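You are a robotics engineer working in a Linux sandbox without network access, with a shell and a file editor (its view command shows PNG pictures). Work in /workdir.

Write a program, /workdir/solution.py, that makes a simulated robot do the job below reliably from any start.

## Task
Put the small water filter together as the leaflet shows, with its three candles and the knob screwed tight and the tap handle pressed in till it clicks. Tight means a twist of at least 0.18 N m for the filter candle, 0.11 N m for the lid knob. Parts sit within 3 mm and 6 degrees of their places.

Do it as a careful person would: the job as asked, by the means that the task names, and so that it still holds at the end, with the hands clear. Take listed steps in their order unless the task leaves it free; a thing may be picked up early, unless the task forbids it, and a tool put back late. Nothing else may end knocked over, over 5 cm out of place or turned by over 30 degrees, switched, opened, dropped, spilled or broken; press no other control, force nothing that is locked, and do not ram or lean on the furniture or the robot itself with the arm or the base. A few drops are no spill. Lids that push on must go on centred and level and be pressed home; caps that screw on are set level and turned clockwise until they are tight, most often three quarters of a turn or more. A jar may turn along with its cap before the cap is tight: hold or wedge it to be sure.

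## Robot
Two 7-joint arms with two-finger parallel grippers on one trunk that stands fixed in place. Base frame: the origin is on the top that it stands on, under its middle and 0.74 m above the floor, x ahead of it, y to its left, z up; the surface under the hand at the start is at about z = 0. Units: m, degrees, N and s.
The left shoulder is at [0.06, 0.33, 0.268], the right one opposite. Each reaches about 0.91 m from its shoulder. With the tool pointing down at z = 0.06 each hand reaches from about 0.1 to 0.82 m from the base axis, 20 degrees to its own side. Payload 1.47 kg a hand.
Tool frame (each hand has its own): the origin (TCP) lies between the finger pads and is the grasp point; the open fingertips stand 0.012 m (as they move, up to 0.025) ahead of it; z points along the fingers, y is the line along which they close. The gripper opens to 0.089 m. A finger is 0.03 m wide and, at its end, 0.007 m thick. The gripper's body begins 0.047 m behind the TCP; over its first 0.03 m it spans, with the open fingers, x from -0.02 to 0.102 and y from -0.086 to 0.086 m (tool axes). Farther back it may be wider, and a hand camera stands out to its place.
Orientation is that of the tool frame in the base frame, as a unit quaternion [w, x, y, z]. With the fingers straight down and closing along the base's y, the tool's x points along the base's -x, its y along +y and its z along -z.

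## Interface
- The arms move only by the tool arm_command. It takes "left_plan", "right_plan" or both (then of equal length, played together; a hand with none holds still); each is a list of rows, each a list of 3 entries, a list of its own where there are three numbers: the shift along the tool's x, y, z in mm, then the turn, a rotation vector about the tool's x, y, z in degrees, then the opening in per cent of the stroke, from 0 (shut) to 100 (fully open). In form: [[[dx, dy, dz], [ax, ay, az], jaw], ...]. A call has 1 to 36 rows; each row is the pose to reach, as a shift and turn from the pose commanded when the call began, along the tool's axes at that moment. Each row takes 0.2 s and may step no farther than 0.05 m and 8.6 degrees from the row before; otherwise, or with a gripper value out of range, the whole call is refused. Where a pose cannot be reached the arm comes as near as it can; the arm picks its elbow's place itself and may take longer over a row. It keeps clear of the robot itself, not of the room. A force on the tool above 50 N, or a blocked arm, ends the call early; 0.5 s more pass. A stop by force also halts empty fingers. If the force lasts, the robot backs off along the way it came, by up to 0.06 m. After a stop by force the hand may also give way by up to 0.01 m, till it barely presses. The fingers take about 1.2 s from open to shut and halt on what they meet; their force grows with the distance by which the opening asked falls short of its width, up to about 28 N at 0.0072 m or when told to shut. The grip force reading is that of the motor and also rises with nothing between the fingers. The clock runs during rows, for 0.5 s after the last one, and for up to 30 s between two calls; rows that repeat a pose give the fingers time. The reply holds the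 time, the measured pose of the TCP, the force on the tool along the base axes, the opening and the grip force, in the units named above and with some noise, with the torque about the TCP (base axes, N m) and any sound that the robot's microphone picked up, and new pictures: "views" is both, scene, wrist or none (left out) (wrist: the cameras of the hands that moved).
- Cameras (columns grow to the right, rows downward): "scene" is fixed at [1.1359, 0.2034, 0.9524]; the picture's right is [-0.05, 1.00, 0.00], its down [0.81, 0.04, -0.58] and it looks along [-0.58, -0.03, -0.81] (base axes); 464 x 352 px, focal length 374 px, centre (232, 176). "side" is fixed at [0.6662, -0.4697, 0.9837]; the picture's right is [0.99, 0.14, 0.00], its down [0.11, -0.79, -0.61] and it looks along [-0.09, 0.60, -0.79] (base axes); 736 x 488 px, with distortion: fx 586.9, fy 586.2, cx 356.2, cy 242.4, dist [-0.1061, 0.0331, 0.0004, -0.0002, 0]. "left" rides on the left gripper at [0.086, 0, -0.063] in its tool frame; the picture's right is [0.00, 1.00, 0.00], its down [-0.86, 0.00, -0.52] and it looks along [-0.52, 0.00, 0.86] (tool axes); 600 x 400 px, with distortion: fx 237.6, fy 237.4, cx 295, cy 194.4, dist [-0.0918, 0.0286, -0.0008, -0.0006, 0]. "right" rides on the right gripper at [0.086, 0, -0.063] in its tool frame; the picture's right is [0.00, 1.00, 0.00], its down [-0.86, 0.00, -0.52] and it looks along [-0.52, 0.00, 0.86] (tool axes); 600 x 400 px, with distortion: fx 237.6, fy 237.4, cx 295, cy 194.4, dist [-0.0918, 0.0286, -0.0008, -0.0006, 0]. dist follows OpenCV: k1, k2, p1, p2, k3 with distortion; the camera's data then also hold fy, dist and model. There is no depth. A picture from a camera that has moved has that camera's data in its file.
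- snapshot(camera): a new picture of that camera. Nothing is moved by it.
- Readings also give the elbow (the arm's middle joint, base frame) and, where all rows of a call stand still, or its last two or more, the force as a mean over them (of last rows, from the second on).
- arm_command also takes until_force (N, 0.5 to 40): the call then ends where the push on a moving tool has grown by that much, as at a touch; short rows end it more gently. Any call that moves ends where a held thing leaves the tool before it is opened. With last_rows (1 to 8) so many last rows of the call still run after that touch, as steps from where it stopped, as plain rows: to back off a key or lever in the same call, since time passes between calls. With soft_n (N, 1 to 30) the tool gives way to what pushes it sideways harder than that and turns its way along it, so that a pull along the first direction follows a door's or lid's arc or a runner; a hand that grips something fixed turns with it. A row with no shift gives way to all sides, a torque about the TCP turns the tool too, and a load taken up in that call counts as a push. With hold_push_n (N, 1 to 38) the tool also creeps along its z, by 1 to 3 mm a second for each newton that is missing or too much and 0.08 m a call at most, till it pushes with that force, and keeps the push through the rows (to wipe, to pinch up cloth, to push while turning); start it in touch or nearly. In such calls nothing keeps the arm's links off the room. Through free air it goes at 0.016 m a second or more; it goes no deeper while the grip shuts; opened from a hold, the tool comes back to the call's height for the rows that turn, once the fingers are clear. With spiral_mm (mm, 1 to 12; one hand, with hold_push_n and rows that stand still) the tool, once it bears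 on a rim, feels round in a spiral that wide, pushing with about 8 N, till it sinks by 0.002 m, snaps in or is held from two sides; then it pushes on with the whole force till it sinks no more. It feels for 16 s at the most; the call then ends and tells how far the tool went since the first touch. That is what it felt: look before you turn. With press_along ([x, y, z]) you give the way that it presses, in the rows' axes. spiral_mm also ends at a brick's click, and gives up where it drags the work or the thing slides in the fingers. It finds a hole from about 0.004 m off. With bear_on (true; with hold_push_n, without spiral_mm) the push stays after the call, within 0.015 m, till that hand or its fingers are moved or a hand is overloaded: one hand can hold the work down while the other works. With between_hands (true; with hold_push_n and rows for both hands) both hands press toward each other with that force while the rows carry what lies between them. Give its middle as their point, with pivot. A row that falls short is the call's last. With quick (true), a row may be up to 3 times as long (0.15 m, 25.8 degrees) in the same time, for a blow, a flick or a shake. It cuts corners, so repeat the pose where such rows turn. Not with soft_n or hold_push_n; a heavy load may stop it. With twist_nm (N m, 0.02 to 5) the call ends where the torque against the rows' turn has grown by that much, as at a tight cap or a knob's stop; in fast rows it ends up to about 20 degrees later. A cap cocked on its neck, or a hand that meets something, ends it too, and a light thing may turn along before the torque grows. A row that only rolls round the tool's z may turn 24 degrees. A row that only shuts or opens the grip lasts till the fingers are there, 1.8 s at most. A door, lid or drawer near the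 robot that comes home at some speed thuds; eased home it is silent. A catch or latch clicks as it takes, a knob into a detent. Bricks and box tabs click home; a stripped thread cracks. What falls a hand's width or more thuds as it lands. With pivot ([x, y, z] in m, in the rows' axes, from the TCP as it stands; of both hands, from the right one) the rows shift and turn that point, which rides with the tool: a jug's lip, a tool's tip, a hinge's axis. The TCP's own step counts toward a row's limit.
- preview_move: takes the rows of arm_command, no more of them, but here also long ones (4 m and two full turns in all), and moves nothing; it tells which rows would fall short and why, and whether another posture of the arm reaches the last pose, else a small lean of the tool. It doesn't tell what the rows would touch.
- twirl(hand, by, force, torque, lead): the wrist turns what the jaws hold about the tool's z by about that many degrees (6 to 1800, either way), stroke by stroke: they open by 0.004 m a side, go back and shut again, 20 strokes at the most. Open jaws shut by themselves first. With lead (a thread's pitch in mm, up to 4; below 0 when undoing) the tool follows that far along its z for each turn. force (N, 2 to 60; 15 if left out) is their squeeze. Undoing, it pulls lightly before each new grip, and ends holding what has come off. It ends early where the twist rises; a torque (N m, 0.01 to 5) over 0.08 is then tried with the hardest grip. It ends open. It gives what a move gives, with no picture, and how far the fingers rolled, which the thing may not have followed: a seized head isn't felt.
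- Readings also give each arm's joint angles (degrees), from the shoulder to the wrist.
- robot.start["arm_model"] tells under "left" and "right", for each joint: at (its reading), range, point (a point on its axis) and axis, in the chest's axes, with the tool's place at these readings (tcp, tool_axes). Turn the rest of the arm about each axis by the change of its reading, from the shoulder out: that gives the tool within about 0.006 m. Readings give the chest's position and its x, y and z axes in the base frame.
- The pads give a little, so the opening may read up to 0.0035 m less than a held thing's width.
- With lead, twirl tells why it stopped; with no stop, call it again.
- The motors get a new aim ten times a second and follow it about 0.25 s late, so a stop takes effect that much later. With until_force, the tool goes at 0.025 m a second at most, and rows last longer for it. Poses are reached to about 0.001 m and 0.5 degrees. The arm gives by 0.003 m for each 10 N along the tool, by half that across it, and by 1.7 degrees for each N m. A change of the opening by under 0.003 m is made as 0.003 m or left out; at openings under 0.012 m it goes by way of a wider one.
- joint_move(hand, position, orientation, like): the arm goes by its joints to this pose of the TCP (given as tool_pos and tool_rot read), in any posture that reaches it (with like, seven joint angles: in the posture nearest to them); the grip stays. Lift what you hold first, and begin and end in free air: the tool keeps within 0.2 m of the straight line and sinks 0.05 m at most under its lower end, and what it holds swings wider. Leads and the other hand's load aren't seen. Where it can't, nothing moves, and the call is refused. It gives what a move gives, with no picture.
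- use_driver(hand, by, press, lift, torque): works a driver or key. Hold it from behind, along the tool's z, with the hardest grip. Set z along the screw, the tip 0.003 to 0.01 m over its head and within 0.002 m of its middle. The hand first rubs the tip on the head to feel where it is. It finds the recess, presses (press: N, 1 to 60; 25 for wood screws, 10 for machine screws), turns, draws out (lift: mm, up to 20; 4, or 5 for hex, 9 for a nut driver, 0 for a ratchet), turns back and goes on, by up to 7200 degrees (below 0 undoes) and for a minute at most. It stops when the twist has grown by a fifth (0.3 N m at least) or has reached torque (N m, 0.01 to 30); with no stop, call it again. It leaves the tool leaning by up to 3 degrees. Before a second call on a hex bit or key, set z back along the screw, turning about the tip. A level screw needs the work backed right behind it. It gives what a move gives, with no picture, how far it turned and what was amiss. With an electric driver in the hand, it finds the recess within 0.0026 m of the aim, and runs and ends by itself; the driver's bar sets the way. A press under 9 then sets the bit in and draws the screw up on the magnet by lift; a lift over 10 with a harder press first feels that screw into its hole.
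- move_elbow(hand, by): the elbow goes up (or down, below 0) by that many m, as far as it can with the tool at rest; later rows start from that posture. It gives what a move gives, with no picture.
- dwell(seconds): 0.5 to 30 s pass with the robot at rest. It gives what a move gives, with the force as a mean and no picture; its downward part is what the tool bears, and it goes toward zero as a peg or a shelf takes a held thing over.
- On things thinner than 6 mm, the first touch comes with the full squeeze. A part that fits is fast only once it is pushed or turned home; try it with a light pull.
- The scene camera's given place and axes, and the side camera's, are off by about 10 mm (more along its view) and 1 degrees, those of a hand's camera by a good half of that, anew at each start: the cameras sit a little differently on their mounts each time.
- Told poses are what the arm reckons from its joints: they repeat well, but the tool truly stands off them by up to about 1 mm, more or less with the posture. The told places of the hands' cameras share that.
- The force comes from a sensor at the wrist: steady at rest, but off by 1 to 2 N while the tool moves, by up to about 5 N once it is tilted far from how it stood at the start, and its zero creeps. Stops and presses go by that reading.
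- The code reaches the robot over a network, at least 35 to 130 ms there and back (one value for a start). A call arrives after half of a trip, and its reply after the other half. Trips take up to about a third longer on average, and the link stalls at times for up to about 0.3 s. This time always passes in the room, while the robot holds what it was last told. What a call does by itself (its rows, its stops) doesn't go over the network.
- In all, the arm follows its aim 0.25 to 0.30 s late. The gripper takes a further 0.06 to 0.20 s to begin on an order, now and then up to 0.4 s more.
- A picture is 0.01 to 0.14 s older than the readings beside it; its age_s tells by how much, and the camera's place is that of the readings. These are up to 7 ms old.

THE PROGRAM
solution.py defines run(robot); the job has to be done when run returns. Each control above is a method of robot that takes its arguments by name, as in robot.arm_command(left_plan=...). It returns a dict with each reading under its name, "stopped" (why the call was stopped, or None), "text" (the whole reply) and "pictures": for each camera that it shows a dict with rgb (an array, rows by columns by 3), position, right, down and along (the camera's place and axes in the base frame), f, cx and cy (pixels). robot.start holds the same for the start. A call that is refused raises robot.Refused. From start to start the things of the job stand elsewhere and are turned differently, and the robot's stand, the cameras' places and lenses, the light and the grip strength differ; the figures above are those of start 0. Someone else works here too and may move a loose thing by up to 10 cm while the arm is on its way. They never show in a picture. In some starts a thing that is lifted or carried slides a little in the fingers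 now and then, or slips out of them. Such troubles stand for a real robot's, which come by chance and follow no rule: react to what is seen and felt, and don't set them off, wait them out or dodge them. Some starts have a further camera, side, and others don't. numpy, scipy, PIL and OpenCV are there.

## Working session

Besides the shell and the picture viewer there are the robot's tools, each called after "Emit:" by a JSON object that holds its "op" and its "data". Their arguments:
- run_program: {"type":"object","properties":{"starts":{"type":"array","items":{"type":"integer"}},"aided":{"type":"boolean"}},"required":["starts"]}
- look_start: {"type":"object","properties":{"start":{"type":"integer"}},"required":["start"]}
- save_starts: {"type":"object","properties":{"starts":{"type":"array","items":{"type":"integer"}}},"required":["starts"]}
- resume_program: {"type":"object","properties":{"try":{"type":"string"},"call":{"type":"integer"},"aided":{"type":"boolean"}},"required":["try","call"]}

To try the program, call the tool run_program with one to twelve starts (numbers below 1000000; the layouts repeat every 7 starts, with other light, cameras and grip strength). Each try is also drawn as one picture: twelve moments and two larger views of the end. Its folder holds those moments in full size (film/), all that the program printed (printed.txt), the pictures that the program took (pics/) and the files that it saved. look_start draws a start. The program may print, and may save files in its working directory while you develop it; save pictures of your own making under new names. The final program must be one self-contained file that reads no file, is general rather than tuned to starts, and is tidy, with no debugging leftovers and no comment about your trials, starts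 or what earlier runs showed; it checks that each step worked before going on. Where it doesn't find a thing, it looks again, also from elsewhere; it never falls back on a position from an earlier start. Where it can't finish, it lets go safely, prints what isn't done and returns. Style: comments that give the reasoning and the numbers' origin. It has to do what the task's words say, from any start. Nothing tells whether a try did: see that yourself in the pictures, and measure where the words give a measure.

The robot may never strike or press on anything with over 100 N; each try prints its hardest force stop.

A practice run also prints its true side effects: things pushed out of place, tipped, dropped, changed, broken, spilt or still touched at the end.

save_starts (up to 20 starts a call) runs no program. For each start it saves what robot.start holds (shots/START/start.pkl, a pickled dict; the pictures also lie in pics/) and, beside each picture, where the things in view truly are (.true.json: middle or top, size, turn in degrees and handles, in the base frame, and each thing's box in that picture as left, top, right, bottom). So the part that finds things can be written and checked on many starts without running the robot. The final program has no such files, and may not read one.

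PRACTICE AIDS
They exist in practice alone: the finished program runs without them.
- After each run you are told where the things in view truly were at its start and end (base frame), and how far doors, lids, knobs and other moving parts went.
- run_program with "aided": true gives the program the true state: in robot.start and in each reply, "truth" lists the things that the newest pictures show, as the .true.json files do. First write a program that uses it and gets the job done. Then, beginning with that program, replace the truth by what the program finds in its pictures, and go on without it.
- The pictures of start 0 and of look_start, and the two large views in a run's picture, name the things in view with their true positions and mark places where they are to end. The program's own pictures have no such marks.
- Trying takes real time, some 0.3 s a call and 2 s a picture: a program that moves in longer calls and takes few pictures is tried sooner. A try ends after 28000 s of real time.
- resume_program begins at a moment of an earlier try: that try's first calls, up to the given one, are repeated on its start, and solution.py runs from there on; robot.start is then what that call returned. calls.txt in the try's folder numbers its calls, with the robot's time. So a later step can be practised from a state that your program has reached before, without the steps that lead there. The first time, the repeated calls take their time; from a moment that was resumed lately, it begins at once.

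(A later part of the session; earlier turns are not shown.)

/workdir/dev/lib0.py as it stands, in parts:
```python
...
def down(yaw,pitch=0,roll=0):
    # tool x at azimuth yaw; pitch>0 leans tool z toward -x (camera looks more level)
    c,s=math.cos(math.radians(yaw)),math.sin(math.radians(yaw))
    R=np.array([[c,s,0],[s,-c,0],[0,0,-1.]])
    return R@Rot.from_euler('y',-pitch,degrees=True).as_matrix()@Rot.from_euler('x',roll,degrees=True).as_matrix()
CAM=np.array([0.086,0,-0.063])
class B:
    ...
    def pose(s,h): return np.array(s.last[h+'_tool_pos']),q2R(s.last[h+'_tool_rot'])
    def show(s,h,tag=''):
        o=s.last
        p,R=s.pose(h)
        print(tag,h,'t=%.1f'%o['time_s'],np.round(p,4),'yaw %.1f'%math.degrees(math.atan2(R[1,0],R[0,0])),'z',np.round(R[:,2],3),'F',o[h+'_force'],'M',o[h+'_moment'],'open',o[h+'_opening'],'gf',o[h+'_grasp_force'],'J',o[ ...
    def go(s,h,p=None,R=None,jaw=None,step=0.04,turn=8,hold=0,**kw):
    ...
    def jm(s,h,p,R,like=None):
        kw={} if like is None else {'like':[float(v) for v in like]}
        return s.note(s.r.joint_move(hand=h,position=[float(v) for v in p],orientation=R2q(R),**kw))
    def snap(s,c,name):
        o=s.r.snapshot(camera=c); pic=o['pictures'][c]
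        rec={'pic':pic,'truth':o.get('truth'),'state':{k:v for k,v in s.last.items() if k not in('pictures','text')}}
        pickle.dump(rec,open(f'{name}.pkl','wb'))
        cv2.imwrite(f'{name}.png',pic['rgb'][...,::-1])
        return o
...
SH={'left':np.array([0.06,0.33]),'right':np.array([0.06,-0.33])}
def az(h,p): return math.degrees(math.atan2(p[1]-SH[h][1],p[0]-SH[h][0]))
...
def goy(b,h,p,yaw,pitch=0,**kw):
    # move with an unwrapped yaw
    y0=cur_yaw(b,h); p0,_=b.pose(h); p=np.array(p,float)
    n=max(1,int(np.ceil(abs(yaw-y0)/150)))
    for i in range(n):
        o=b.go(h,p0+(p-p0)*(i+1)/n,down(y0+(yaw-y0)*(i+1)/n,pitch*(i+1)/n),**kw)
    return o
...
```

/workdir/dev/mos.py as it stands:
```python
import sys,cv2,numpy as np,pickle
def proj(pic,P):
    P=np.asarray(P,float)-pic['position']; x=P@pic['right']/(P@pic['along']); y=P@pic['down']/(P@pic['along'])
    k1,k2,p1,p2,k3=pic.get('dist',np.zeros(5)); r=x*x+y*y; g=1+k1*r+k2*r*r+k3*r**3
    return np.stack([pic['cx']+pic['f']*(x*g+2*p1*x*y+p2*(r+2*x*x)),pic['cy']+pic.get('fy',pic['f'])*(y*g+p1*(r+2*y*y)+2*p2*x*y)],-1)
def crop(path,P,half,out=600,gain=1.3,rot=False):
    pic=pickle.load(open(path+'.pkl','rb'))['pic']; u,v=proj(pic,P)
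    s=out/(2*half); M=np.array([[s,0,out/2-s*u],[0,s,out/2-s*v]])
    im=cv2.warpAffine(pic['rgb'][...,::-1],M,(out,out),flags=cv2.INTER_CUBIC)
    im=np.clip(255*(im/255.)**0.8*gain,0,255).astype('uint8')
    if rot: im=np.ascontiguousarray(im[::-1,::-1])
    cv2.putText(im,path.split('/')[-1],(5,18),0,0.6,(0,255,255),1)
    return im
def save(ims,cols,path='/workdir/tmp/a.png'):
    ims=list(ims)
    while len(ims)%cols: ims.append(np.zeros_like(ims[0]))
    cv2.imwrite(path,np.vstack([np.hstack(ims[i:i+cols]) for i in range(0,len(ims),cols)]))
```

View /workdir/tmp/a.png

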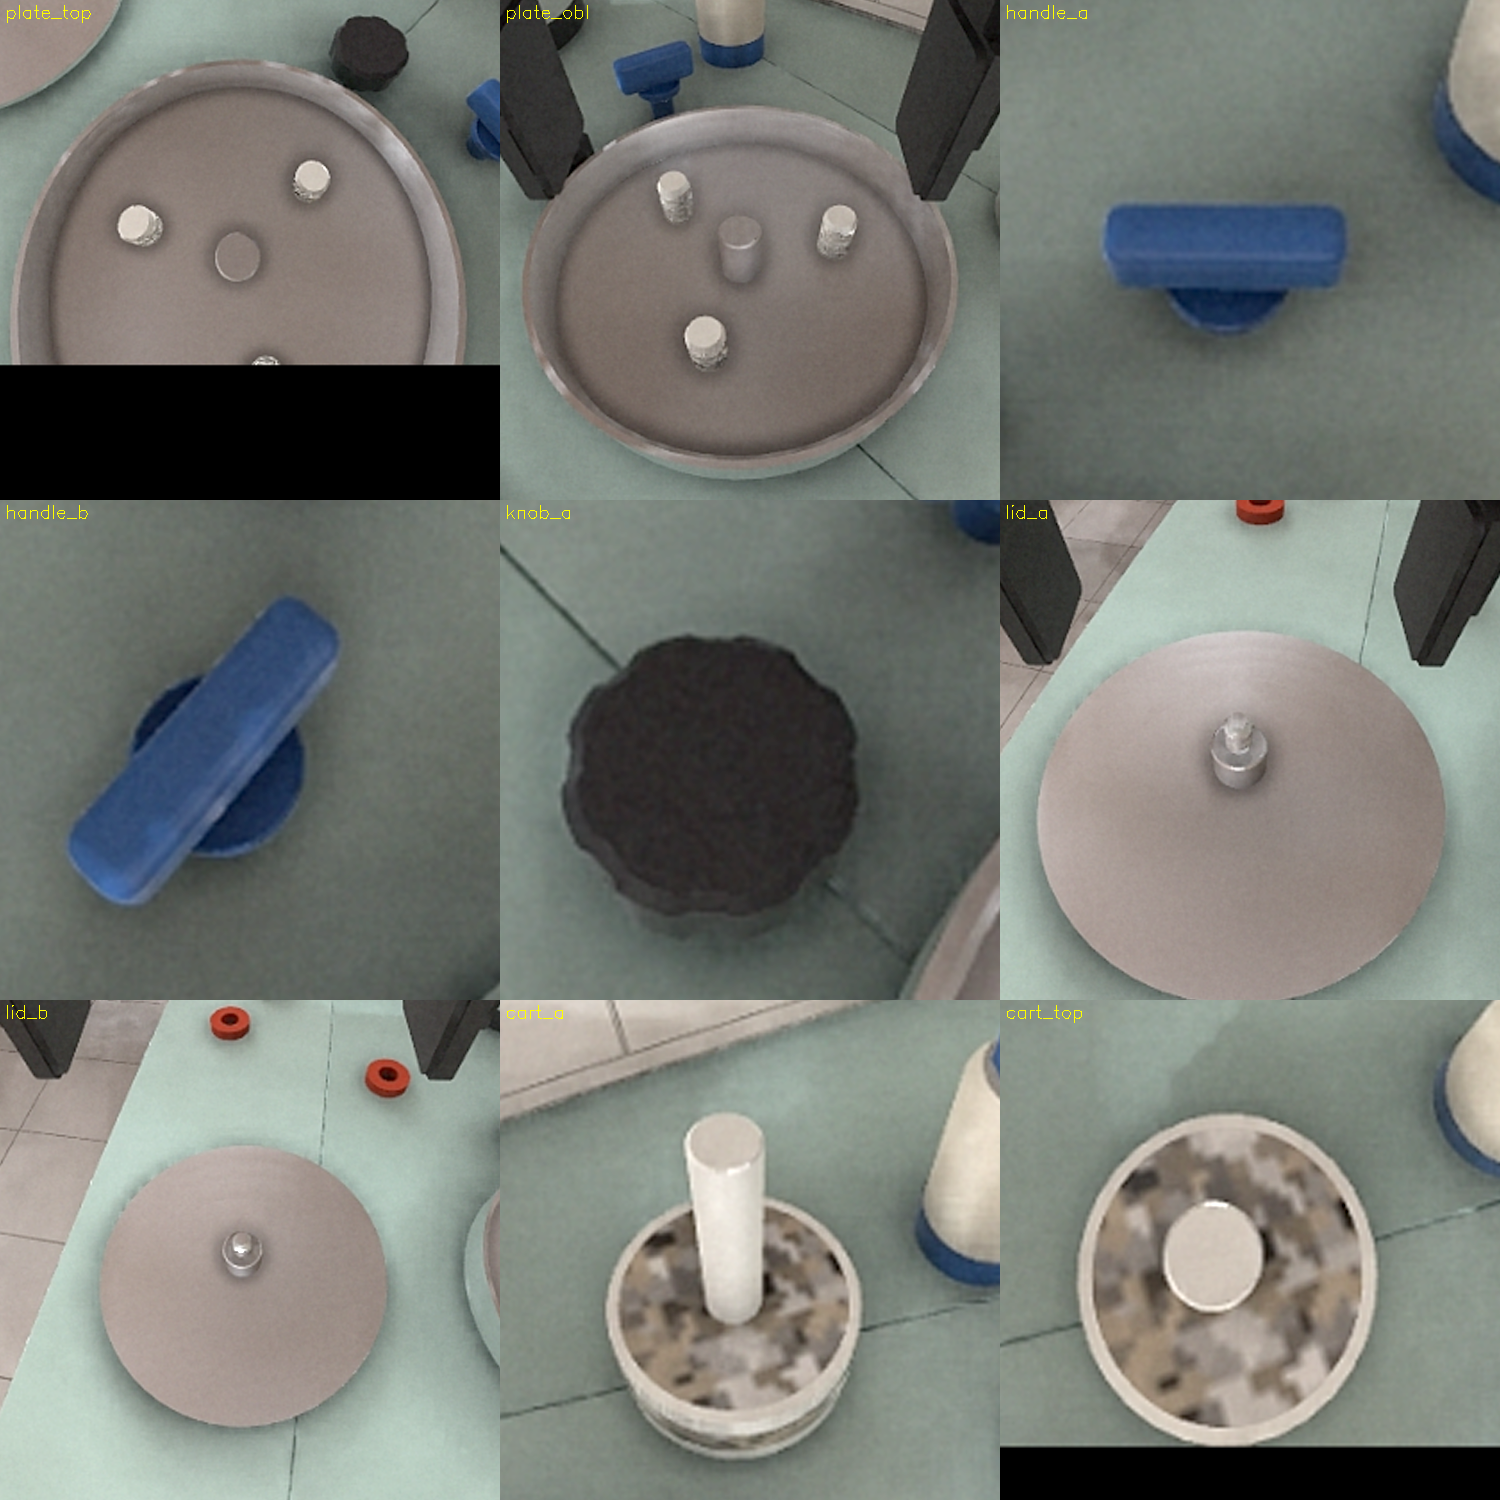

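View /workdir/tmp/b.png

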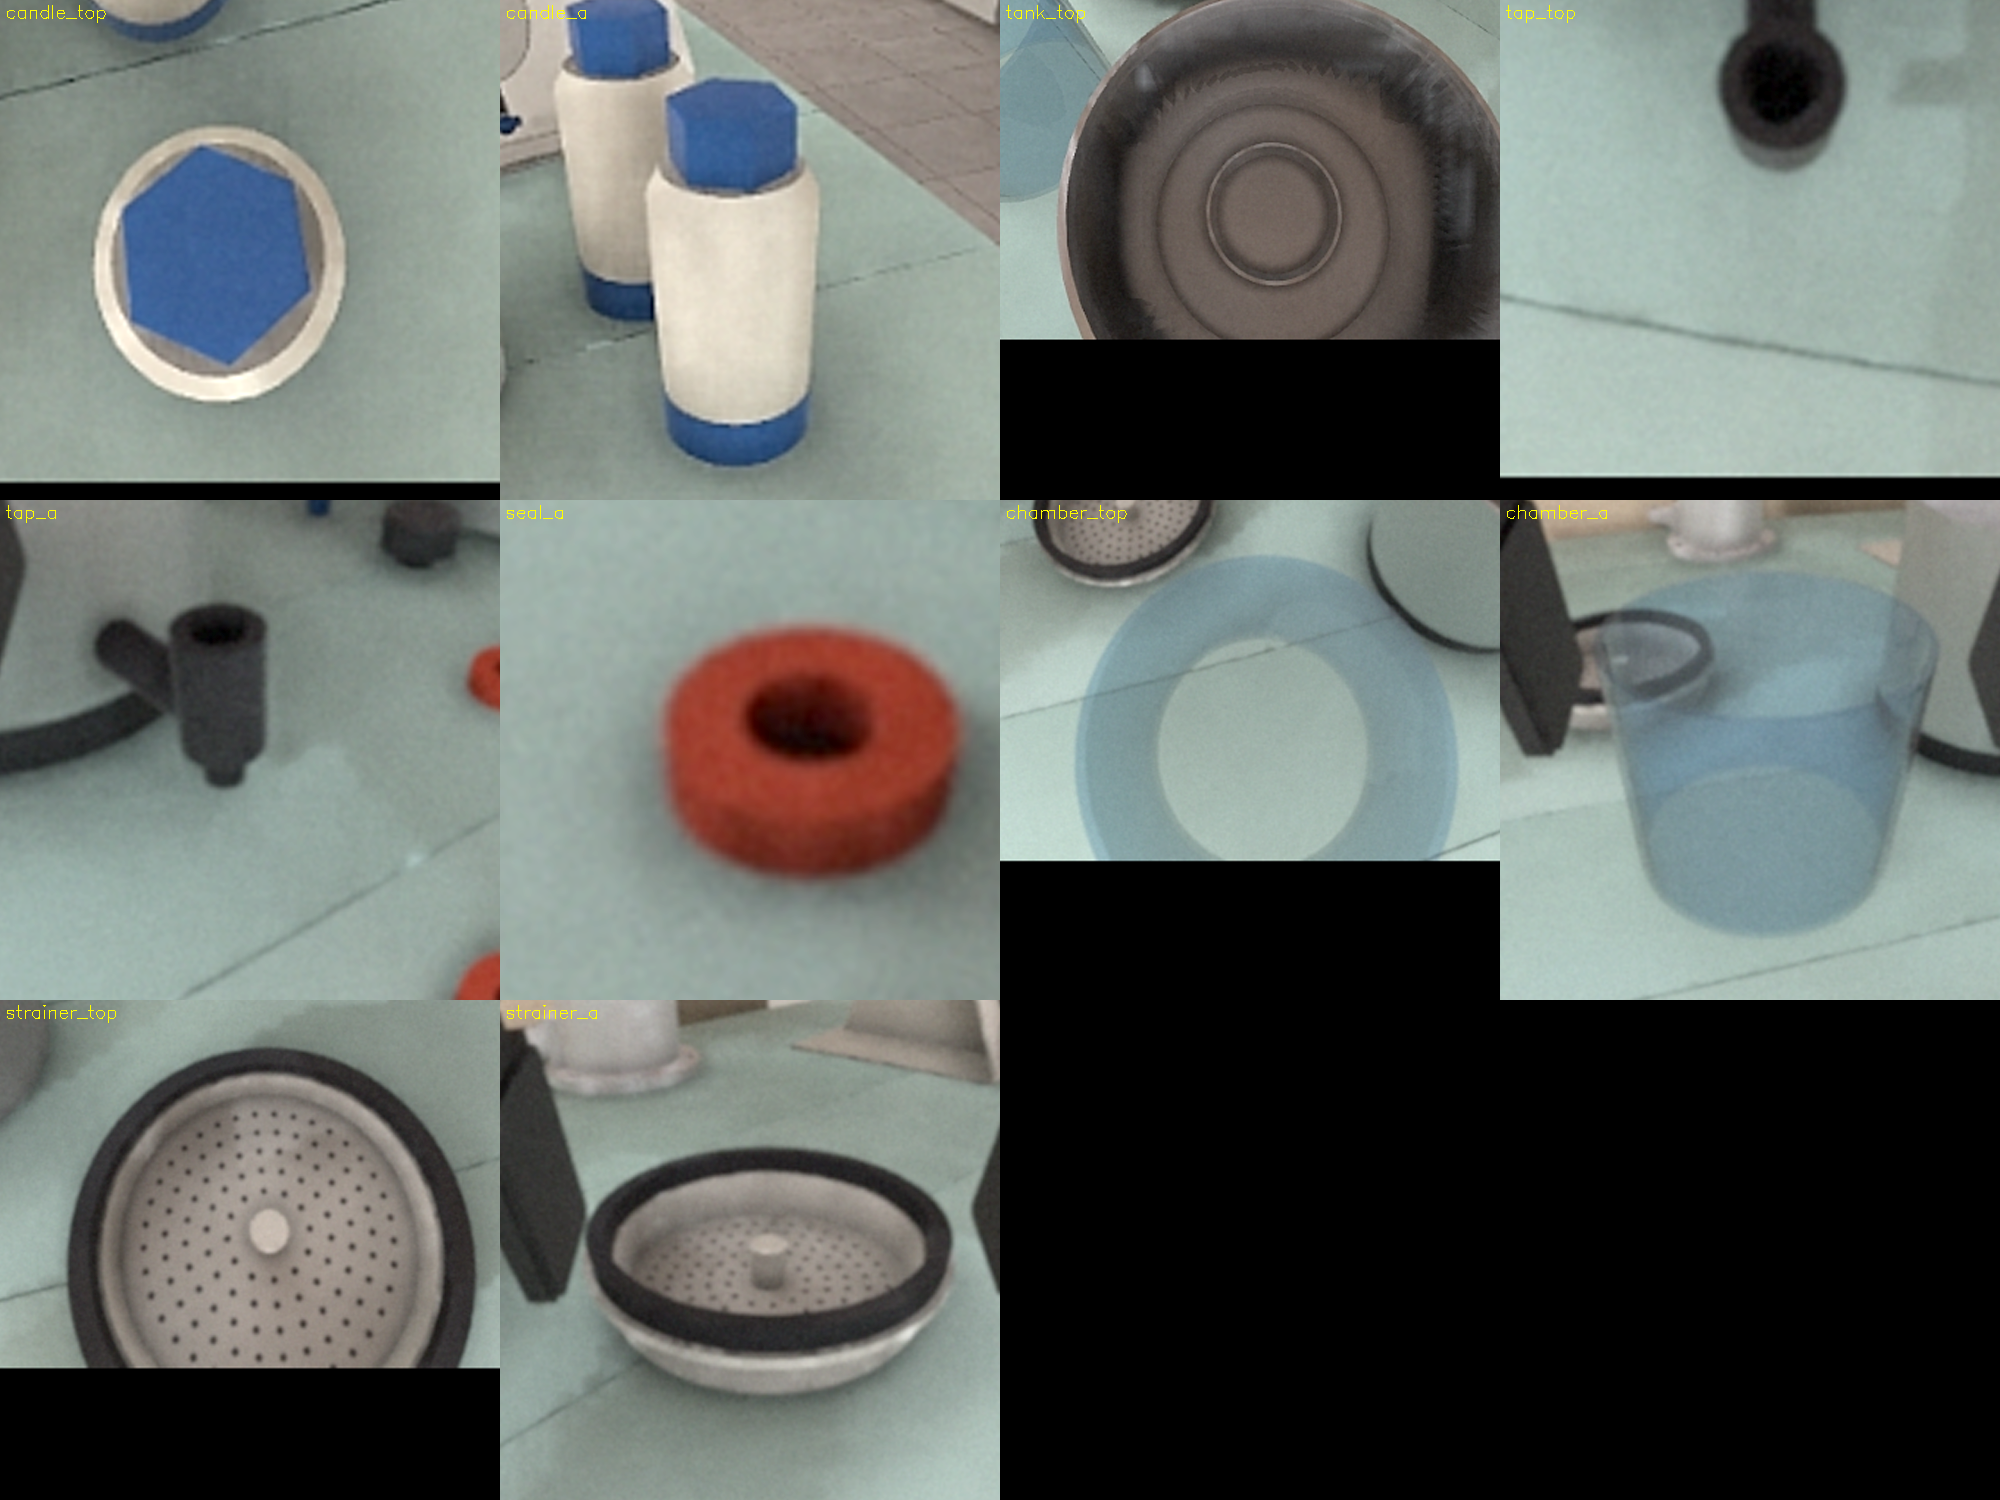

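```bash
cd /workdir/dev
cat > geo.py <<'EOF'
import numpy as np, cv2, pickle
from scipy.spatial.transform import Rotation as Rot
from scipy.optimize import least_squares
from scipy.ndimage import map_coordinates
class V:
    def __init__(s,path):
        d=pickle.load(open(path+'.pkl','rb')); s.d=d; s.pic=p=d['pic']; s.name=path.split('/')[-1]
        s.R0=Rot.from_matrix(np.stack([p['right'],p['down'],p['along']],1)).as_matrix(); s.p0=np.array(p['position'])
        s.img=cv2.GaussianBlur(p['rgb'].astype(np.float32),(0,0),0.7); s.set(np.zeros(6))
    def set(s,c):
        s.p=s.p0+s.R0@c[:3]; s.R=s.R0@Rot.from_rotvec(c[3:6]).as_matrix(); s.fs=1+(c[6] if len(c)>6 else 0)
    def proj(s,P):
        Q=(np.asarray(P,float)-s.p)@s.R; x=Q[...,0]/Q[...,2]; y=Q[...,1]/Q[...,2]; pic=s.pic
        k1,k2,p1,p2,k3=pic.get('dist',np.zeros(5)); r=x*x+y*y; g=1+k1*r+k2*r*r
        return np.stack([pic['cx']+s.fs*pic['f']*(x*g+2*p1*x*y+p2*(r+2*x*x)),pic['cy']+s.fs*pic.get('fy',pic['f'])*(y*g+p1*(r+2*y*y)+2*p2*x*y)],-1)
    def ray(s,uv):
        pic=s.pic; K=np.array([[pic['f'],0,pic['cx']],[0,pic.get('fy',pic['f']),pic['cy']],[0,0,1]])
        n=cv2.undistortPoints(np.asarray(uv,float).reshape(-1,1,2),K,np.array(pic.get('dist',np.zeros(5)),float)).reshape(-1,2)
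        return np.c_[n,np.ones(len(n))]@s.R.T
    def onz(s,uv,z):
        r=s.ray(uv); return s.p+r*((z-s.p[2])/r[:,2])[:,None]
    def ortho(s,c,z,half,res):
        g=np.arange(-half,half,res); X,Y=np.meshgrid(g,-g)
        uv=s.proj(np.stack([c[0]+X,c[1]+Y,z+0*X],-1)).astype(np.float32)
        return cv2.remap(s.pic['rgb'][...,::-1],uv[...,0],uv[...,1],cv2.INTER_CUBIC)
    def profile(s,c,half,z0,z1,res,grid=0.005,gain=1.3):
        # picture warped on the vertical plane through c that faces the camera
        d=np.array(c[:2])-s.p[:2]; d/=np.linalg.norm(d); u=np.array([d[1],-d[0]])
        A,Z=np.meshgrid(np.arange(-half,half,res),np.arange(z1,z0,-res))
        uv=s.proj(np.stack([c[0]+A*u[0],c[1]+A*u[1],Z],-1)).astype(np.float32)
        im=cv2.remap(s.pic['rgb'][...,::-1],uv[...,0],uv[...,1],cv2.INTER_CUBIC)
        im=np.clip(255*(im/255.)**0.8*gain,0,255).astype('uint8')
        for a in np.arange(-round(half/grid),round(half/grid)+1)*grid:
            for z in np.arange(np.ceil(z0/grid),np.floor(z1/grid)+1)*grid:
                cv2.circle(im,(int(round((a+half)/res)),int(round((z1-z)/res))),1,(0,0,255) if abs(a)<1e-6 else (0,255,255),-1)
        for z in np.arange(np.ceil(z0/0.01),np.floor(z1/0.01)+1)*0.01: cv2.putText(im,'%d'%round(z*1000),(2,int((z1-z)/res)+4),0,0.4,(255,255,255),1)
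        cv2.putText(im,s.name,(35,14),0,0.5,(0,255,255),1)
        return im
def circ(x,y,z,r,a): return np.stack([x+r*np.cos(a),y+r*np.sin(a),z+0*a],-1)
def edges(v,P,P2,w):
    uv=v.proj(P); t=v.proj(P2)-uv; t/=np.linalg.norm(t,axis=1)[:,None]; n=np.c_[t[:,1],-t[:,0]]
    s=np.arange(-w-1,w+1.01,0.25); G=(uv[:,None]+n[:,None]*s[None,:,None]).astype(np.float32)
    pr=np.stack([map_coordinates(v.img[...,k],[G[...,1],G[...,0]],order=1,mode='nearest') for k in range(3)],-1)
    g=np.linalg.norm(pr[:,8:]-pr[:,:-8],axis=-1); s=s[4:-4]
    i=np.argmax(g*np.exp(-(s/w)**2*0.5),1); 
    ok=(i>0)&(i<len(s)-1)&(g.max(1)>8)&(uv[:,0]>w+2)&(uv[:,0]<598-w)&(uv[:,1]>w+2)&(uv[:,1]<398-w)
    i=np.clip(i,1,len(s)-2); k=np.arange(len(i)); a,b,c=g[k,i-1],g[k,i],g[k,i+1]
    o=s[i]+0.25*np.clip(0.5*(a-c)/np.minimum(a-2*b+c,-1e-6),-2,2)
    return uv+n*o[:,None],n,ok
def draw(v,curves,P,half,out=600,gain=1.3):
    u=v.proj(P); s=out/(2*half); M=np.array([[s,0,out/2-s*u[0]],[0,s,out/2-s*u[1]]])
    im=cv2.warpAffine(v.pic['rgb'][...,::-1],M,(out,out),flags=cv2.INTER_CUBIC); im=np.clip(255*(im/255.)**0.8*gain,0,255).astype('uint8')
    for C in curves:
        for q in v.proj(C)*s+M[:,2]:
            if np.all(np.abs(q)<1e4): cv2.circle(im,(int(q[0]*16),int(q[1]*16)),16,(0,255,255),-1,cv2.LINE_AA,4)
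    cv2.putText(im,v.name,(5,18),0,0.6,(0,255,255),1)
    return im
EOF
python3 -c "
from geo import *; from mos import save
d='/workdir/runs/004_start0/'
A=np.linspace(0,2*np.pi,60,endpoint=False)
ims=[]
for n in ['plate_top','plate_obl']:
    v=V(d+n); ims.append(draw(v,[circ(.619,.286,.034,.072,A),circ(.619,.286,.034,.007,A[::4])],[.619,.286,.02],150))
for n in ['cart_top','cart_a']:
    v=V(d+n); ims.append(draw(v,[circ(.588,.43,.097,.007,A[::3]),circ(.588,.43,.0,.032,A)],[.588,.43,.05],90))
v=V(d+'seal_a'); ims.append(draw(v,[circ(.594,-.023,.008,.015,A)],[.594,-.023,.0],60))
v=V(d+'strainer_top'); ims.append(draw(v,[circ(.177,.011,.033,.067,A)],[.177,.011,.0],150))
save(ims,3)
"
```

```text
(no output)
```

View /workdir/tmp/a.png

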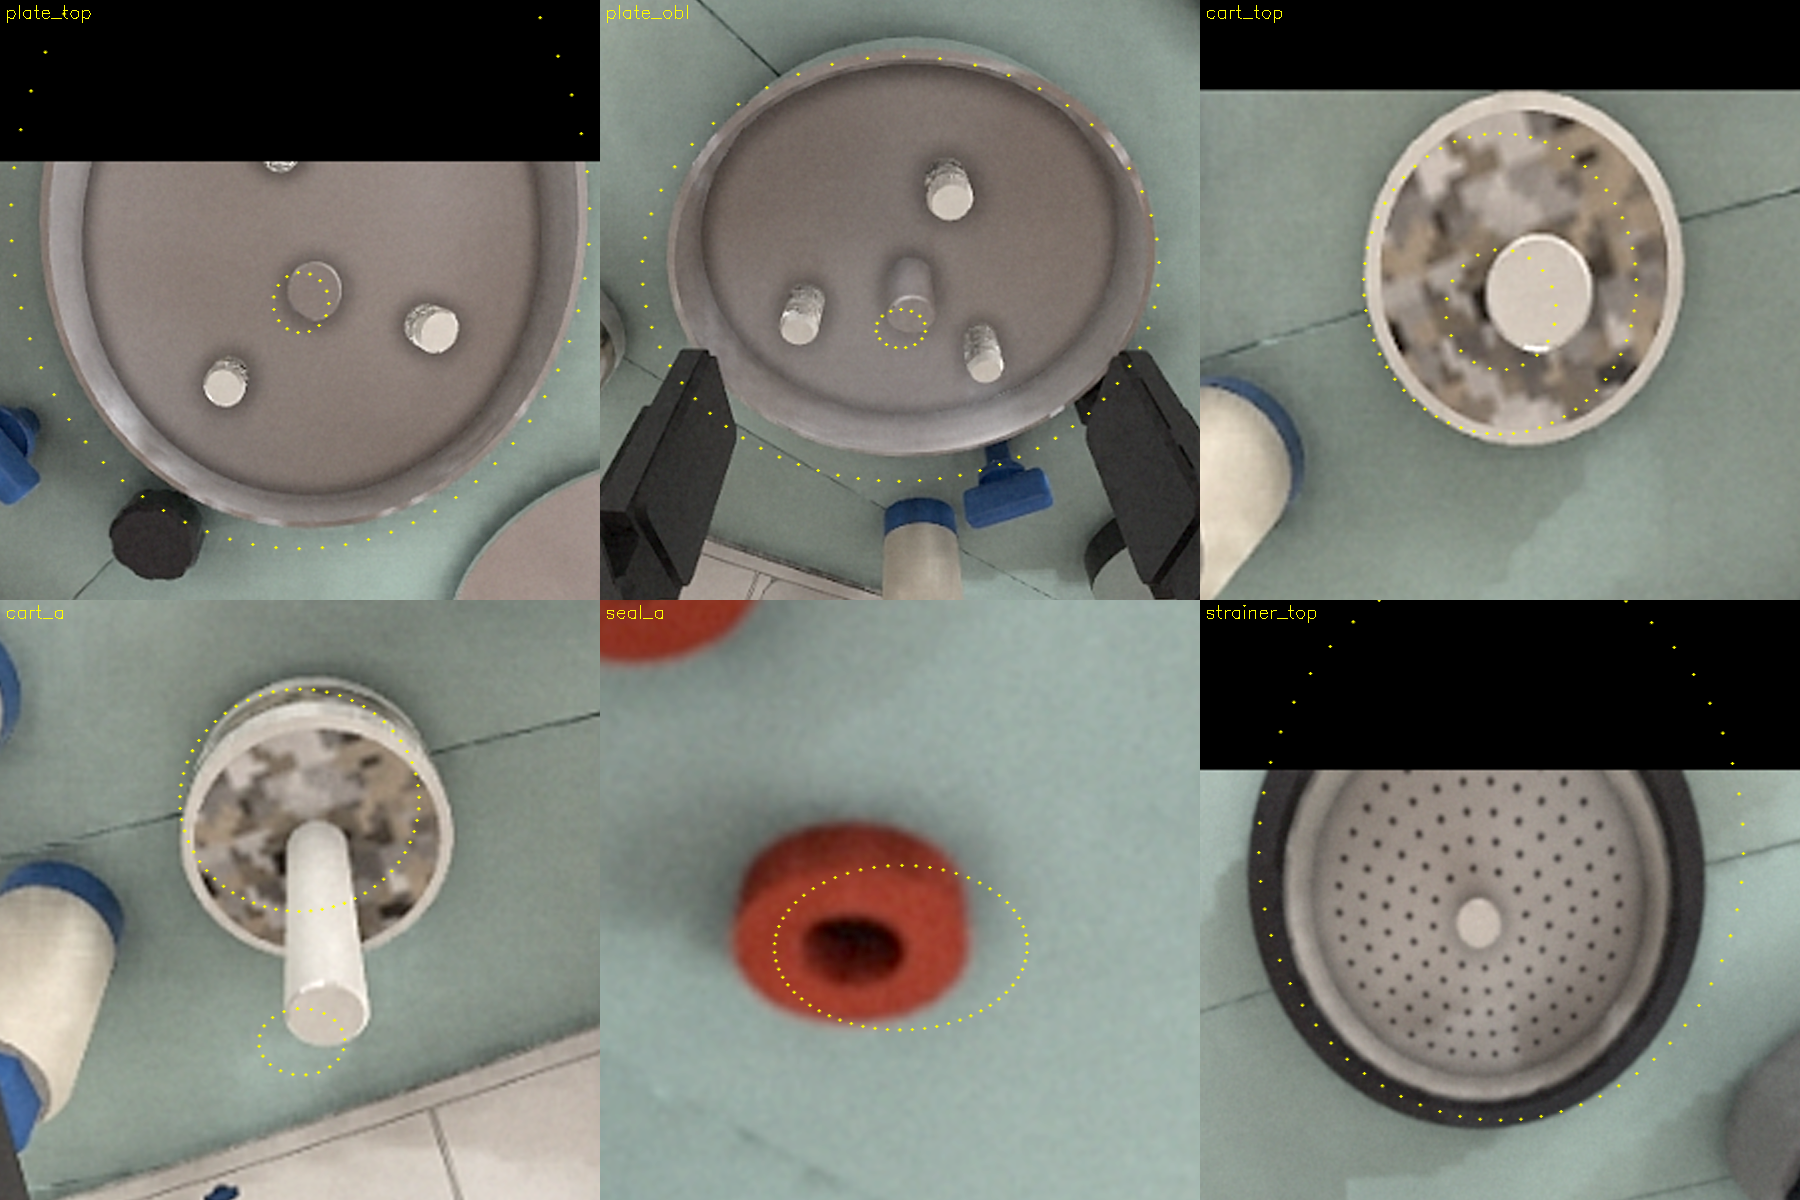

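```bash
cd /workdir/dev; cat > kin.py <<'EOF'
import numpy as np,pickle
from scipy.spatial.transform import Rotation as Rot
M=pickle.load(open('/workdir/shots/0/start.pkl','rb'))['arm_model']
def fk(h,q):
    m=M[h]; R=np.eye(3); t=np.zeros(3); pts=[];ax=[]
    for a,p,q0,qi in zip(m['axis'],m['point'],m['at'],q):
        a=np.array(a); p=np.array(p); pts.append(R@p+t+[0,0,.268]); ax.append(R@a)
        S=Rot.from_rotvec(a*np.radians(qi-q0)).as_matrix(); t=t+R@(p-S@p); R=R@S
    return R@m['tcp']+t+[0,0,.268],R@np.array(m['tool_axes']).T,np.array(pts),np.array(ax)
if __name__=='__main__':
    np.set_printoptions(precision=3,suppress=True)
    for h in M:
        p,R,P,A=fk(h,[0,0,0,90,0,90,0]); print(h,p,'\n',R,'\n',P,'\n',A)
    import re
    for l in open('/workdir/runs/004_start0/printed.txt'):
        w=l.split(); q=eval(re.search(r'J (\[.*?\])',l).group(1)); p,R,P,A=fk(w[1],q); print(w[0],q,p,P[3])
EOF
python3 kin.py
```

```text
left [0.531 0.33  0.392] 
 [[ 1.  0. -0.]
 [ 0. -1.  0.]
 [-0. -0. -1.]] 
 [[0.06  0.33  0.268]
 [0.06  0.33  0.268]
 [0.06  0.33  0.561]
 [0.113 0.33  0.561]
 [0.455 0.33  0.638]
 [0.455 0.33  0.638]
 [0.531 0.33  0.541]] 
 [[ 0.  0. -1.]
 [-0.  1.  0.]
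 [-0. -0. -1.]
 [-0.  1.  0.]
 [-1.  0.  0.]
 [-0.  1.  0.]
 [ 0. -0.  1.]]
right [ 0.531 -0.33   0.392] 
 [[ 1. -0. -0.]
 [-0. -1. -0.]
 [-0.  0. -1.]] 
 [[ 0.06  -0.33   0.268]
 [ 0.06  -0.33   0.268]
 [ 0.06  -0.33   0.561]
 [ 0.112 -0.33   0.561]
 [ 0.455 -0.33   0.638]
 [ 0.455 -0.33   0.638]
 [ 0.531 -0.33   0.541]] 
 [[ 0.  0.  1.]
 [ 0.  1.  0.]
 [ 0.  0.  1.]
 [ 0.  1.  0.]
 [ 1. -0. -0.]
 [-0.  1. -0.]
 [-0. -0. -1.]]
plate_top [-125.1, -39.3, 128.3, 99.6, 35.5, 58.8, 80.4] [0.619 0.205 0.105] [0.215 0.181 0.474]
plate_obl [-142.0, -34.1, 141.6, 104.6, 26.8, 50.8, -12.9] [0.619 0.286 0.077] [0.236 0.234 0.488]
handle_a [-118.5, -8.8, 131.8, 133.3, 10.2, 41.3, 36.0] [0.488 0.227 0.098] [0.132 0.279 0.552]
handle_b [-106.6, -8.4, 117.0, 143.2, 13.8, 34.0, -20.8] [0.451 0.265 0.064] [0.124 0.28  0.554]
knob_a [-115.9, -23.9, 131.3, 126.7, 27.9, 40.2, -3.8] [0.514 0.201 0.059] [0.161 0.212 0.522]
lid_a [-148.3, -70.9, 131.3, 41.8, 46.3, 80.0, 61.2] [0.748 0.147 0.079] [0.326 0.212 0.331]
lid_b [-157.4, -68.5, 142.2, 26.1, 35.7, 91.4, 60.0] [0.743 0.151 0.154] [0.338 0.249 0.337]
cart_a [-152.7, -24.4, 137.3, 108.2, 19.9, 55.0, -84.4] [0.589 0.432 0.136] [0.215 0.29  0.519]
cart_top [-152.5, -21.3, 128.8, 112.6, 20.0, 55.6, -93.2] [0.547 0.501 0.147] [0.201 0.303 0.529]
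candle_top [-162.4, -43.3, 129.6, 84.2, 34.7, 68.6, -97.7] [0.646 0.522 0.148] [0.287 0.301 0.458]
candle_a [-154.0, -57.0, 133.4, 66.6, 29.6, 72.1, -85.7] [0.717 0.371 0.103] [0.315 0.248 0.397]
tank_top [-37.9, -37.7, 69.4, 135.6, 39.0, 65.7, 8.2] [0.361 0.084 0.177] [-0.04   0.19   0.511]
tap_top [33.4, 24.1, 13.0, 99.4, -6.0, 57.4, 85.2] [0.465 0.071 0.147] [ 0.192 -0.229  0.515]
tap_a [25.4, 25.4, 5.9, 106.2, 9.8, 45.3, 103.9] [ 0.537 -0.014  0.102] [ 0.214 -0.251  0.51 ]
seal_top [22.5, 27.6, 12.4, 108.5, -7.2, 43.3, 38.8] [ 0.521 -0.018  0.07 ] [ 0.223 -0.25   0.504]
seal_a [21.8, 46.6, 9.3, 81.6, -8.7, 52.5, 33.3] [ 0.623 -0.023  0.037] [ 0.288 -0.23   0.432]
chamber_top [34.4, -10.3, 16.8, 132.7, 3.4, 57.4, 109.2] [ 0.311 -0.01   0.198] [ 0.049 -0.319  0.565]
chamber_a [23.2, -10.4, -3.6, 140.7, 11.7, 52.1, 72.2] [ 0.405 -0.173  0.156] [ 0.06  -0.334  0.566]
strainer_top [36.7, -0.1, 42.7, 137.0, 0.2, 43.2, 139.2] [0.137 0.081 0.117] [ 0.069 -0.279  0.561]
strainer_a [43.4, -28.8, 27.0, 172.0, 35.0, 29.0, 128.3] [ 0.178 -0.076  0.078] [-0.029 -0.382  0.547]
```

```bash
cd /workdir/dev; cat >> lib0.py <<'EOF'
def planar(h,p,yaw):
    r=math.hypot(p[0]-SH[h][0],p[1]-SH[h][1])-0.076; z=p[2]+0.246-0.268
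    a,bb=math.hypot(.293,.0525),math.hypot(.3425,.0775); d=min(math.hypot(r,z),a+bb-1e-4)
    t1=math.degrees(math.atan2(r,z)-math.acos((a*a+d*d-bb*bb)/(2*a*d))); j2=t1-math.degrees(math.atan2(.0525,.293))
    inner=math.degrees(math.acos((a*a+bb*bb-d*d)/(2*a*bb))); j4=inner-math.degrees(math.atan2(.0525,.293))-math.degrees(math.atan2(.0775,.3425))
    s=1 if h=='right' else -1; A=az(h,p)
    return [s*A,j2,0,j4,0,j4-j2,s*(A-yaw)]
def home(b,h,p,yaw):
    q=planar(h,p,yaw); q[3]=q[3]; like=[q[0],q[1],0,180-q[3] if False else q[3],0,q[5],q[6]]
    return b.jm(h,p,down(yaw),like)
EOF
python3 -c "
from lib0 import *; from kin import fk
for h,p,y in [('left',[.6,.1,.2],30),('right',[.3,-.1,.1],-60)]:
    q=planar(h,p,y); print(np.round(q,1),fk(h,q)[0],fk(h,q)[1][:,0],fk(h,q)[1][:,2])
"
```

```text
[23.1 23.9  0.  89.8  0.  66.  53.1] [0.60159141 0.09936484 0.20150864] [0.86595283 0.5001153  0.00341146] [ 0.00512147 -0.00204861 -0.99998729]
[ 43.8 -13.6   0.   25.    0.   38.6 103.8] [ 0.14239741 -0.25109321  1.13295926] [ 0.78235521 -0.59546881 -0.18259623] [0.55351629 0.53031423 0.64218089]
```

```bash
cd /workdir/dev; sed -i 's/return \[s\*A,j2,0,j4,0,j4-j2,s\*(A-yaw)\]/return [s*A,j2,0,180-j4,0,j4-j2,s*(A-yaw)]/' lib0.py; python3 -c "
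from lib0 import *; from kin import fk
for h,p,y in [('left',[.6,.1,.2],30),('right',[.3,-.1,.1],-60)]:
    q=planar(h,p,y); print(np.round(q,1),fk(h,q)[0],fk(h,q)[1][:,0],fk(h,q)[1][:,2])
"
cat > e3.py <<'EOF'
def run(robot):
    b=B(robot); L,Rr='left','right'
    b.go('right',[0.35,-0.33,0.3])
    p,R=b.pose(L); b.go(L,[p[0],p[1],0.36])
    o=home(b,L,[0.58,0.15,0.33],60); b.show(L,'home'); print(o['text'])
    k=0
    for p,y in [([.62,.17,.17],120),([.62,.17,.17],50),([.62,.17,.17],-20),([.62,.17,.17],-90),([.62,.17,.17],-160),([.62,.04,.17],-160),([.62,.04,.17],-90),([.62,.04,.17],0),([.62,.04,.17],90),([.62,.27,.17],90),([.62,.27,.17],0),([.62,.27,.17],-90),([.62,.27,.3],-90),([.5,.1,.3],-90),([.5,.1,.3],0),([.42,.1,.25],0),([.42,.1,.25],90),([.42,.1,.25],-90)]:
        goy(b,L,p,y); b.show(L,f'L{k}'); b.snap(L,f'L{k}'); k+=1
    home(b,L,[0.55,0.4,0.38],0)
    o=home(b,Rr,[0.5,-0.1,0.3],90); b.show(Rr,'home'); k=0
    for p,y in [([.62,.04,.17],170),([.62,.04,.17],90),([.62,.04,.17],0),([.62,.04,.17],-90),([.6,.2,.17],-90),([.6,.2,.17],0),([.6,.2,.17],90),([.5,.05,.3],90),([.5,.05,.3],0),([.35,-.08,.2],0),([.35,-.08,.2],-90),([.35,-.08,.2],90),([.2,0,.17],90),([.2,0,.17],0),([.2,0,.17],-80)]:
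        goy(b,Rr,p,y); b.show(Rr,f'R{k}'); b.snap(Rr,f'R{k}'); k+=1
    b.go(Rr,[0.3,-0.15,0.3]); goy(b,Rr,[0.45,-0.15,0.3],-90)
    # side view of the left gripper
    R=down(-90,59); cam=np.array([0.52,-0.12,0.33]); b.go(Rr,cam-R@CAM,R); b.show(Rr,'side')
    goy(b,L,[0.52,0.14,0.3],90)
    for j in (100,40,12):
        b.go(L,jaw=j,hold=5); b.show(L,'g'); b.snap(Rr,f'gripf{j}'); b.snap(L,f'own{j}')
    goy(b,L,[0.52,0.14,0.3],0); b.show(L,'g'); b.snap(Rr,'grips')
    b.go(L,jaw=100,hold=5)
EOF
cat lib0.py e3.py > ../solution.py
```

```text
[23.1 23.9  0.  90.2  0.  66.  53.1] [0.59993906 0.10006862 0.19910309] [ 8.65961645e-01  5.00111667e-01 -2.01138151e-05] [-1.33814179e-04  1.89485845e-04 -1.00000247e+00]
[ 43.8 -13.6   0.  155.    0.   38.6 103.8] [ 0.30001717 -0.09999152  0.09917281] [ 5.00057799e-01 -8.65994432e-01  2.74477588e-05] [-7.80190884e-05 -7.78549419e-05 -1.00000487e+00]
```

Emit:
{"op": "run_program", "data": {"starts": [0], "aided": true}}

```text
start 0: the program ran to its end; ended at 129 s after 91 calls; force stops 0; side effects: none; picture: runs/005_start0/film.png
truly, at the start (base frame, m): small filter tank middle [0.443, 0.085, 0.068], turned 53.0 degrees; mineral cartridge middle [0.588, 0.43, 0.049], turned 140.0 degrees; candle plate middle [0.619, 0.286, 0.017], turned 135.0 degrees; candle seal middle [0.594, -0.023, 0.004], turned 19.0 degrees; candle seal middle [0.598, 0.112, 0.004], turned -60.0 degrees; candle seal middle [0.654, 0.0, 0.004], turned 139.0 degrees; large gasket middle [0.177, 0.011, 0.029], turned -53.0 degrees; upper chamber middle [0.35, -0.079, 0.058], turned -53.0 degrees; strainer middle [0.177, 0.011, 0.012], turned -53.0 degrees; small filter lid middle [0.756, 0.162, 0.022], turned -137.0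 degrees; tap handle middle [0.514, 0.242, 0.018], turned -60.0 degrees; filter candle middle [0.633, 0.504, 0.043], turned 162.0 degrees; filter candle middle [0.686, 0.452, 0.043], turned 159.0 degrees; filter candle middle [0.45, 0.276, 0.043], turned -55.0 degrees; lid knob middle [0.562, 0.202, 0.011], turned -45.0 degrees; water filter leaflet middle [0.4, 0.522, 0.133], turned 55.0 degrees
truly, at the end (base frame, m): small filter tank middle [0.443, 0.085, 0.068], turned 53.0 degrees; mineral cartridge middle [0.588, 0.43, 0.049], turned 140.0 degrees; candle plate middle [0.619, 0.286, 0.017], turned 135.0 degrees; candle seal middle [0.594, -0.023, 0.004], turned 19.0 degrees; candle seal middle [0.598, 0.112, 0.004], turned -60.0 degrees; candle seal middle [0.654, 0.0, 0.004], turned 139.0 degrees; large gasket middle [0.177, 0.011, 0.029], turned -53.0 degrees; upper chamber middle [0.35, -0.079, 0.058], turned -53.0 degrees; strainer middle [0.177, 0.011, 0.012], turned -53.0 degrees; small filter lid middle [0.756, 0.162, 0.022], turned -137.0 degrees; tap handle middle [0.514, 0.242, 0.018], turned -60.0 degrees; filter candle middle [0.633, 0.504, 0.043], turned 162.0 degrees; filter candle middle [0.686, 0.452, 0.043], turned 159.0 degrees; filter candle middle [0.45, 0.276, 0.043], turned -55.0 degrees; lid knob middle [0.562, 0.202, 0.011], turned -45.0 degrees
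 64.4, -6.9, 27.5, 6.3, 87.8, 105.8] stop None
R7 right t=83.5 [0.4997 0.0499 0.2996] yaw 89.8 z [-0.003  0.003 -1.   ] F [-0.1, -0.2, 0.1] M [0.02, -0.03, 0.0] open 0.0888 gf 0.1 J [23.0, 22.6, 23.5, 77.4, -8.7, 81.8, -43.8] stop None
R8 right t=86.7 [0.5006 0.0503 0.3001] yaw -0.2 z [ 0.     0.002 -1.   ] F [0.1, -0.1, 0.1] M [0.0, 0.01, 0.0] open 0.0888 gf 0.0 J [32.0, 21.6, 11.5, 77.4, -4.2, 81.3, 43.5] stop None
R9 right t=88.7 [ 0.3508 -0.0811  0.2009] yaw -0.0 z [ 0.004  0.004 -1.   ] F [0.0, 0.1, 0.3] M [-0.01, 0.0, 0.0] open 0.0888 gf 0.0 J [29.0, -15.3, 10.9, 137.3, 3.5, 57.5, 37.7] stop None
R10 right t=91.8 [ 0.3494 -0.0795  0.1995] yaw -89.8 z [-0.007 -0.004 -1.   ] F [0.0, -0.1, 0.2] M [0.0, -0.01, 0.0] open 0.0888 gf 0.2 J [17.2, -15.6, 22.3, 136.7, 7.0, 58.4, 125.0] stop None
R11 right t=98.0 [ 0.3502 -0.0803  0.1998] yaw 89.7 z [-0.001  0.004 -1.   ] F [-0.1, -0.4, 0.1] M [0.05, -0.02, 0.0] open 0.0888 gf 0.1 J [37.5, -14.8, 2.9, 137.3, 1.1, 57.5, -50.0] stop None
R12 right t=99.8 [ 0.2002 -0.0007  0.1692] yaw 90.0 z [ 0.001 -0.007 -1.   ] F [0.0, -0.2, 0.0] M [0.03, 0.0, 0.01] open 0.0888 gf 0.1 J [47.6, -18.0, 18.9, 144.4, 6.9, 53.2, -28.5] stop None
R13 right t=102.9 [0.1995 0.0004 0.1708] yaw 0.0 z [ 0.     0.004 -1.   ] F [0.0, -0.3, 0.2] M [0.04, 0.0, 0.0] open 0.0888 gf 0.0 J [35.9, -20.1, 30.1, 144.4, 12.4, 53.6, 57.1] stop None
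R14 right t=106.0 [ 0.2004 -0.0003  0.1695] yaw -80.0 z [ 0.002 -0.001 -1.   ] F [0.1, -0.3, 0.1] M [0.03, 0.01, 0.0] open 0.0888 gf 0.1 J [21.4, -23.7, 43.7, 144.0, 19.7, 55.3, 131.0] stop None
side right t=111.6 [ 0.5192 -0.0214  0.372 ] yaw -89.7 z [-0.001  0.858 -0.513] F [-1.4, 0.1, 0.1] M [-0.01, -0.11, -0.19] open 0.0888 gf 0.1 J [8.2, -0.3, 7.0, 111.2, 64.4, 66.9, 78.5] stop None
g left t=117.2 [0.5205 0.141  0.3004] yaw 89.8 z [ 0.  0. -1.] F [0.3, 0.0, -0.3] M [0.01, 0.05, 0.0] open 0.0888 gf 0.1 J [15.0, 3.7, 7.6, 100.8, -0.5, 75.7, 112.5] stop None
g left t=120.1 [0.5203 0.141  0.3006] yaw 89.8 z [ 0.007  0.001 -1.   ] F [0.1, -0.1, -0.1] M [0.02, 0.02, -0.01] open 0.0352 gf 0.1 J [15.1, 3.3, 7.6, 101.2, -0.7, 75.2, 112.6] stop None
g left t=122.6 [0.5203 0.141  0.3006] yaw 89.8 z [ 0.007  0.001 -1.   ] F [0.1, -0.1, -0.2] M [0.01, 0.02, 0.0] open 0.0104 gf 0.0 J [15.1, 3.3, 7.6, 101.2, -0.7, 75.2, 112.6] stop None
g left t=125.9 [0.5203 0.1402 0.2999] yaw 0.2 z [-0.004 -0.002 -1.   ] F [-0.2, 0.0, 0.0] M [0.02, 0.0, 0.01] open 0.0104 gf 0.0 J [12.9, 3.8, 9.8, 100.6, -0.5, 75.8, 23.0] stop None
```

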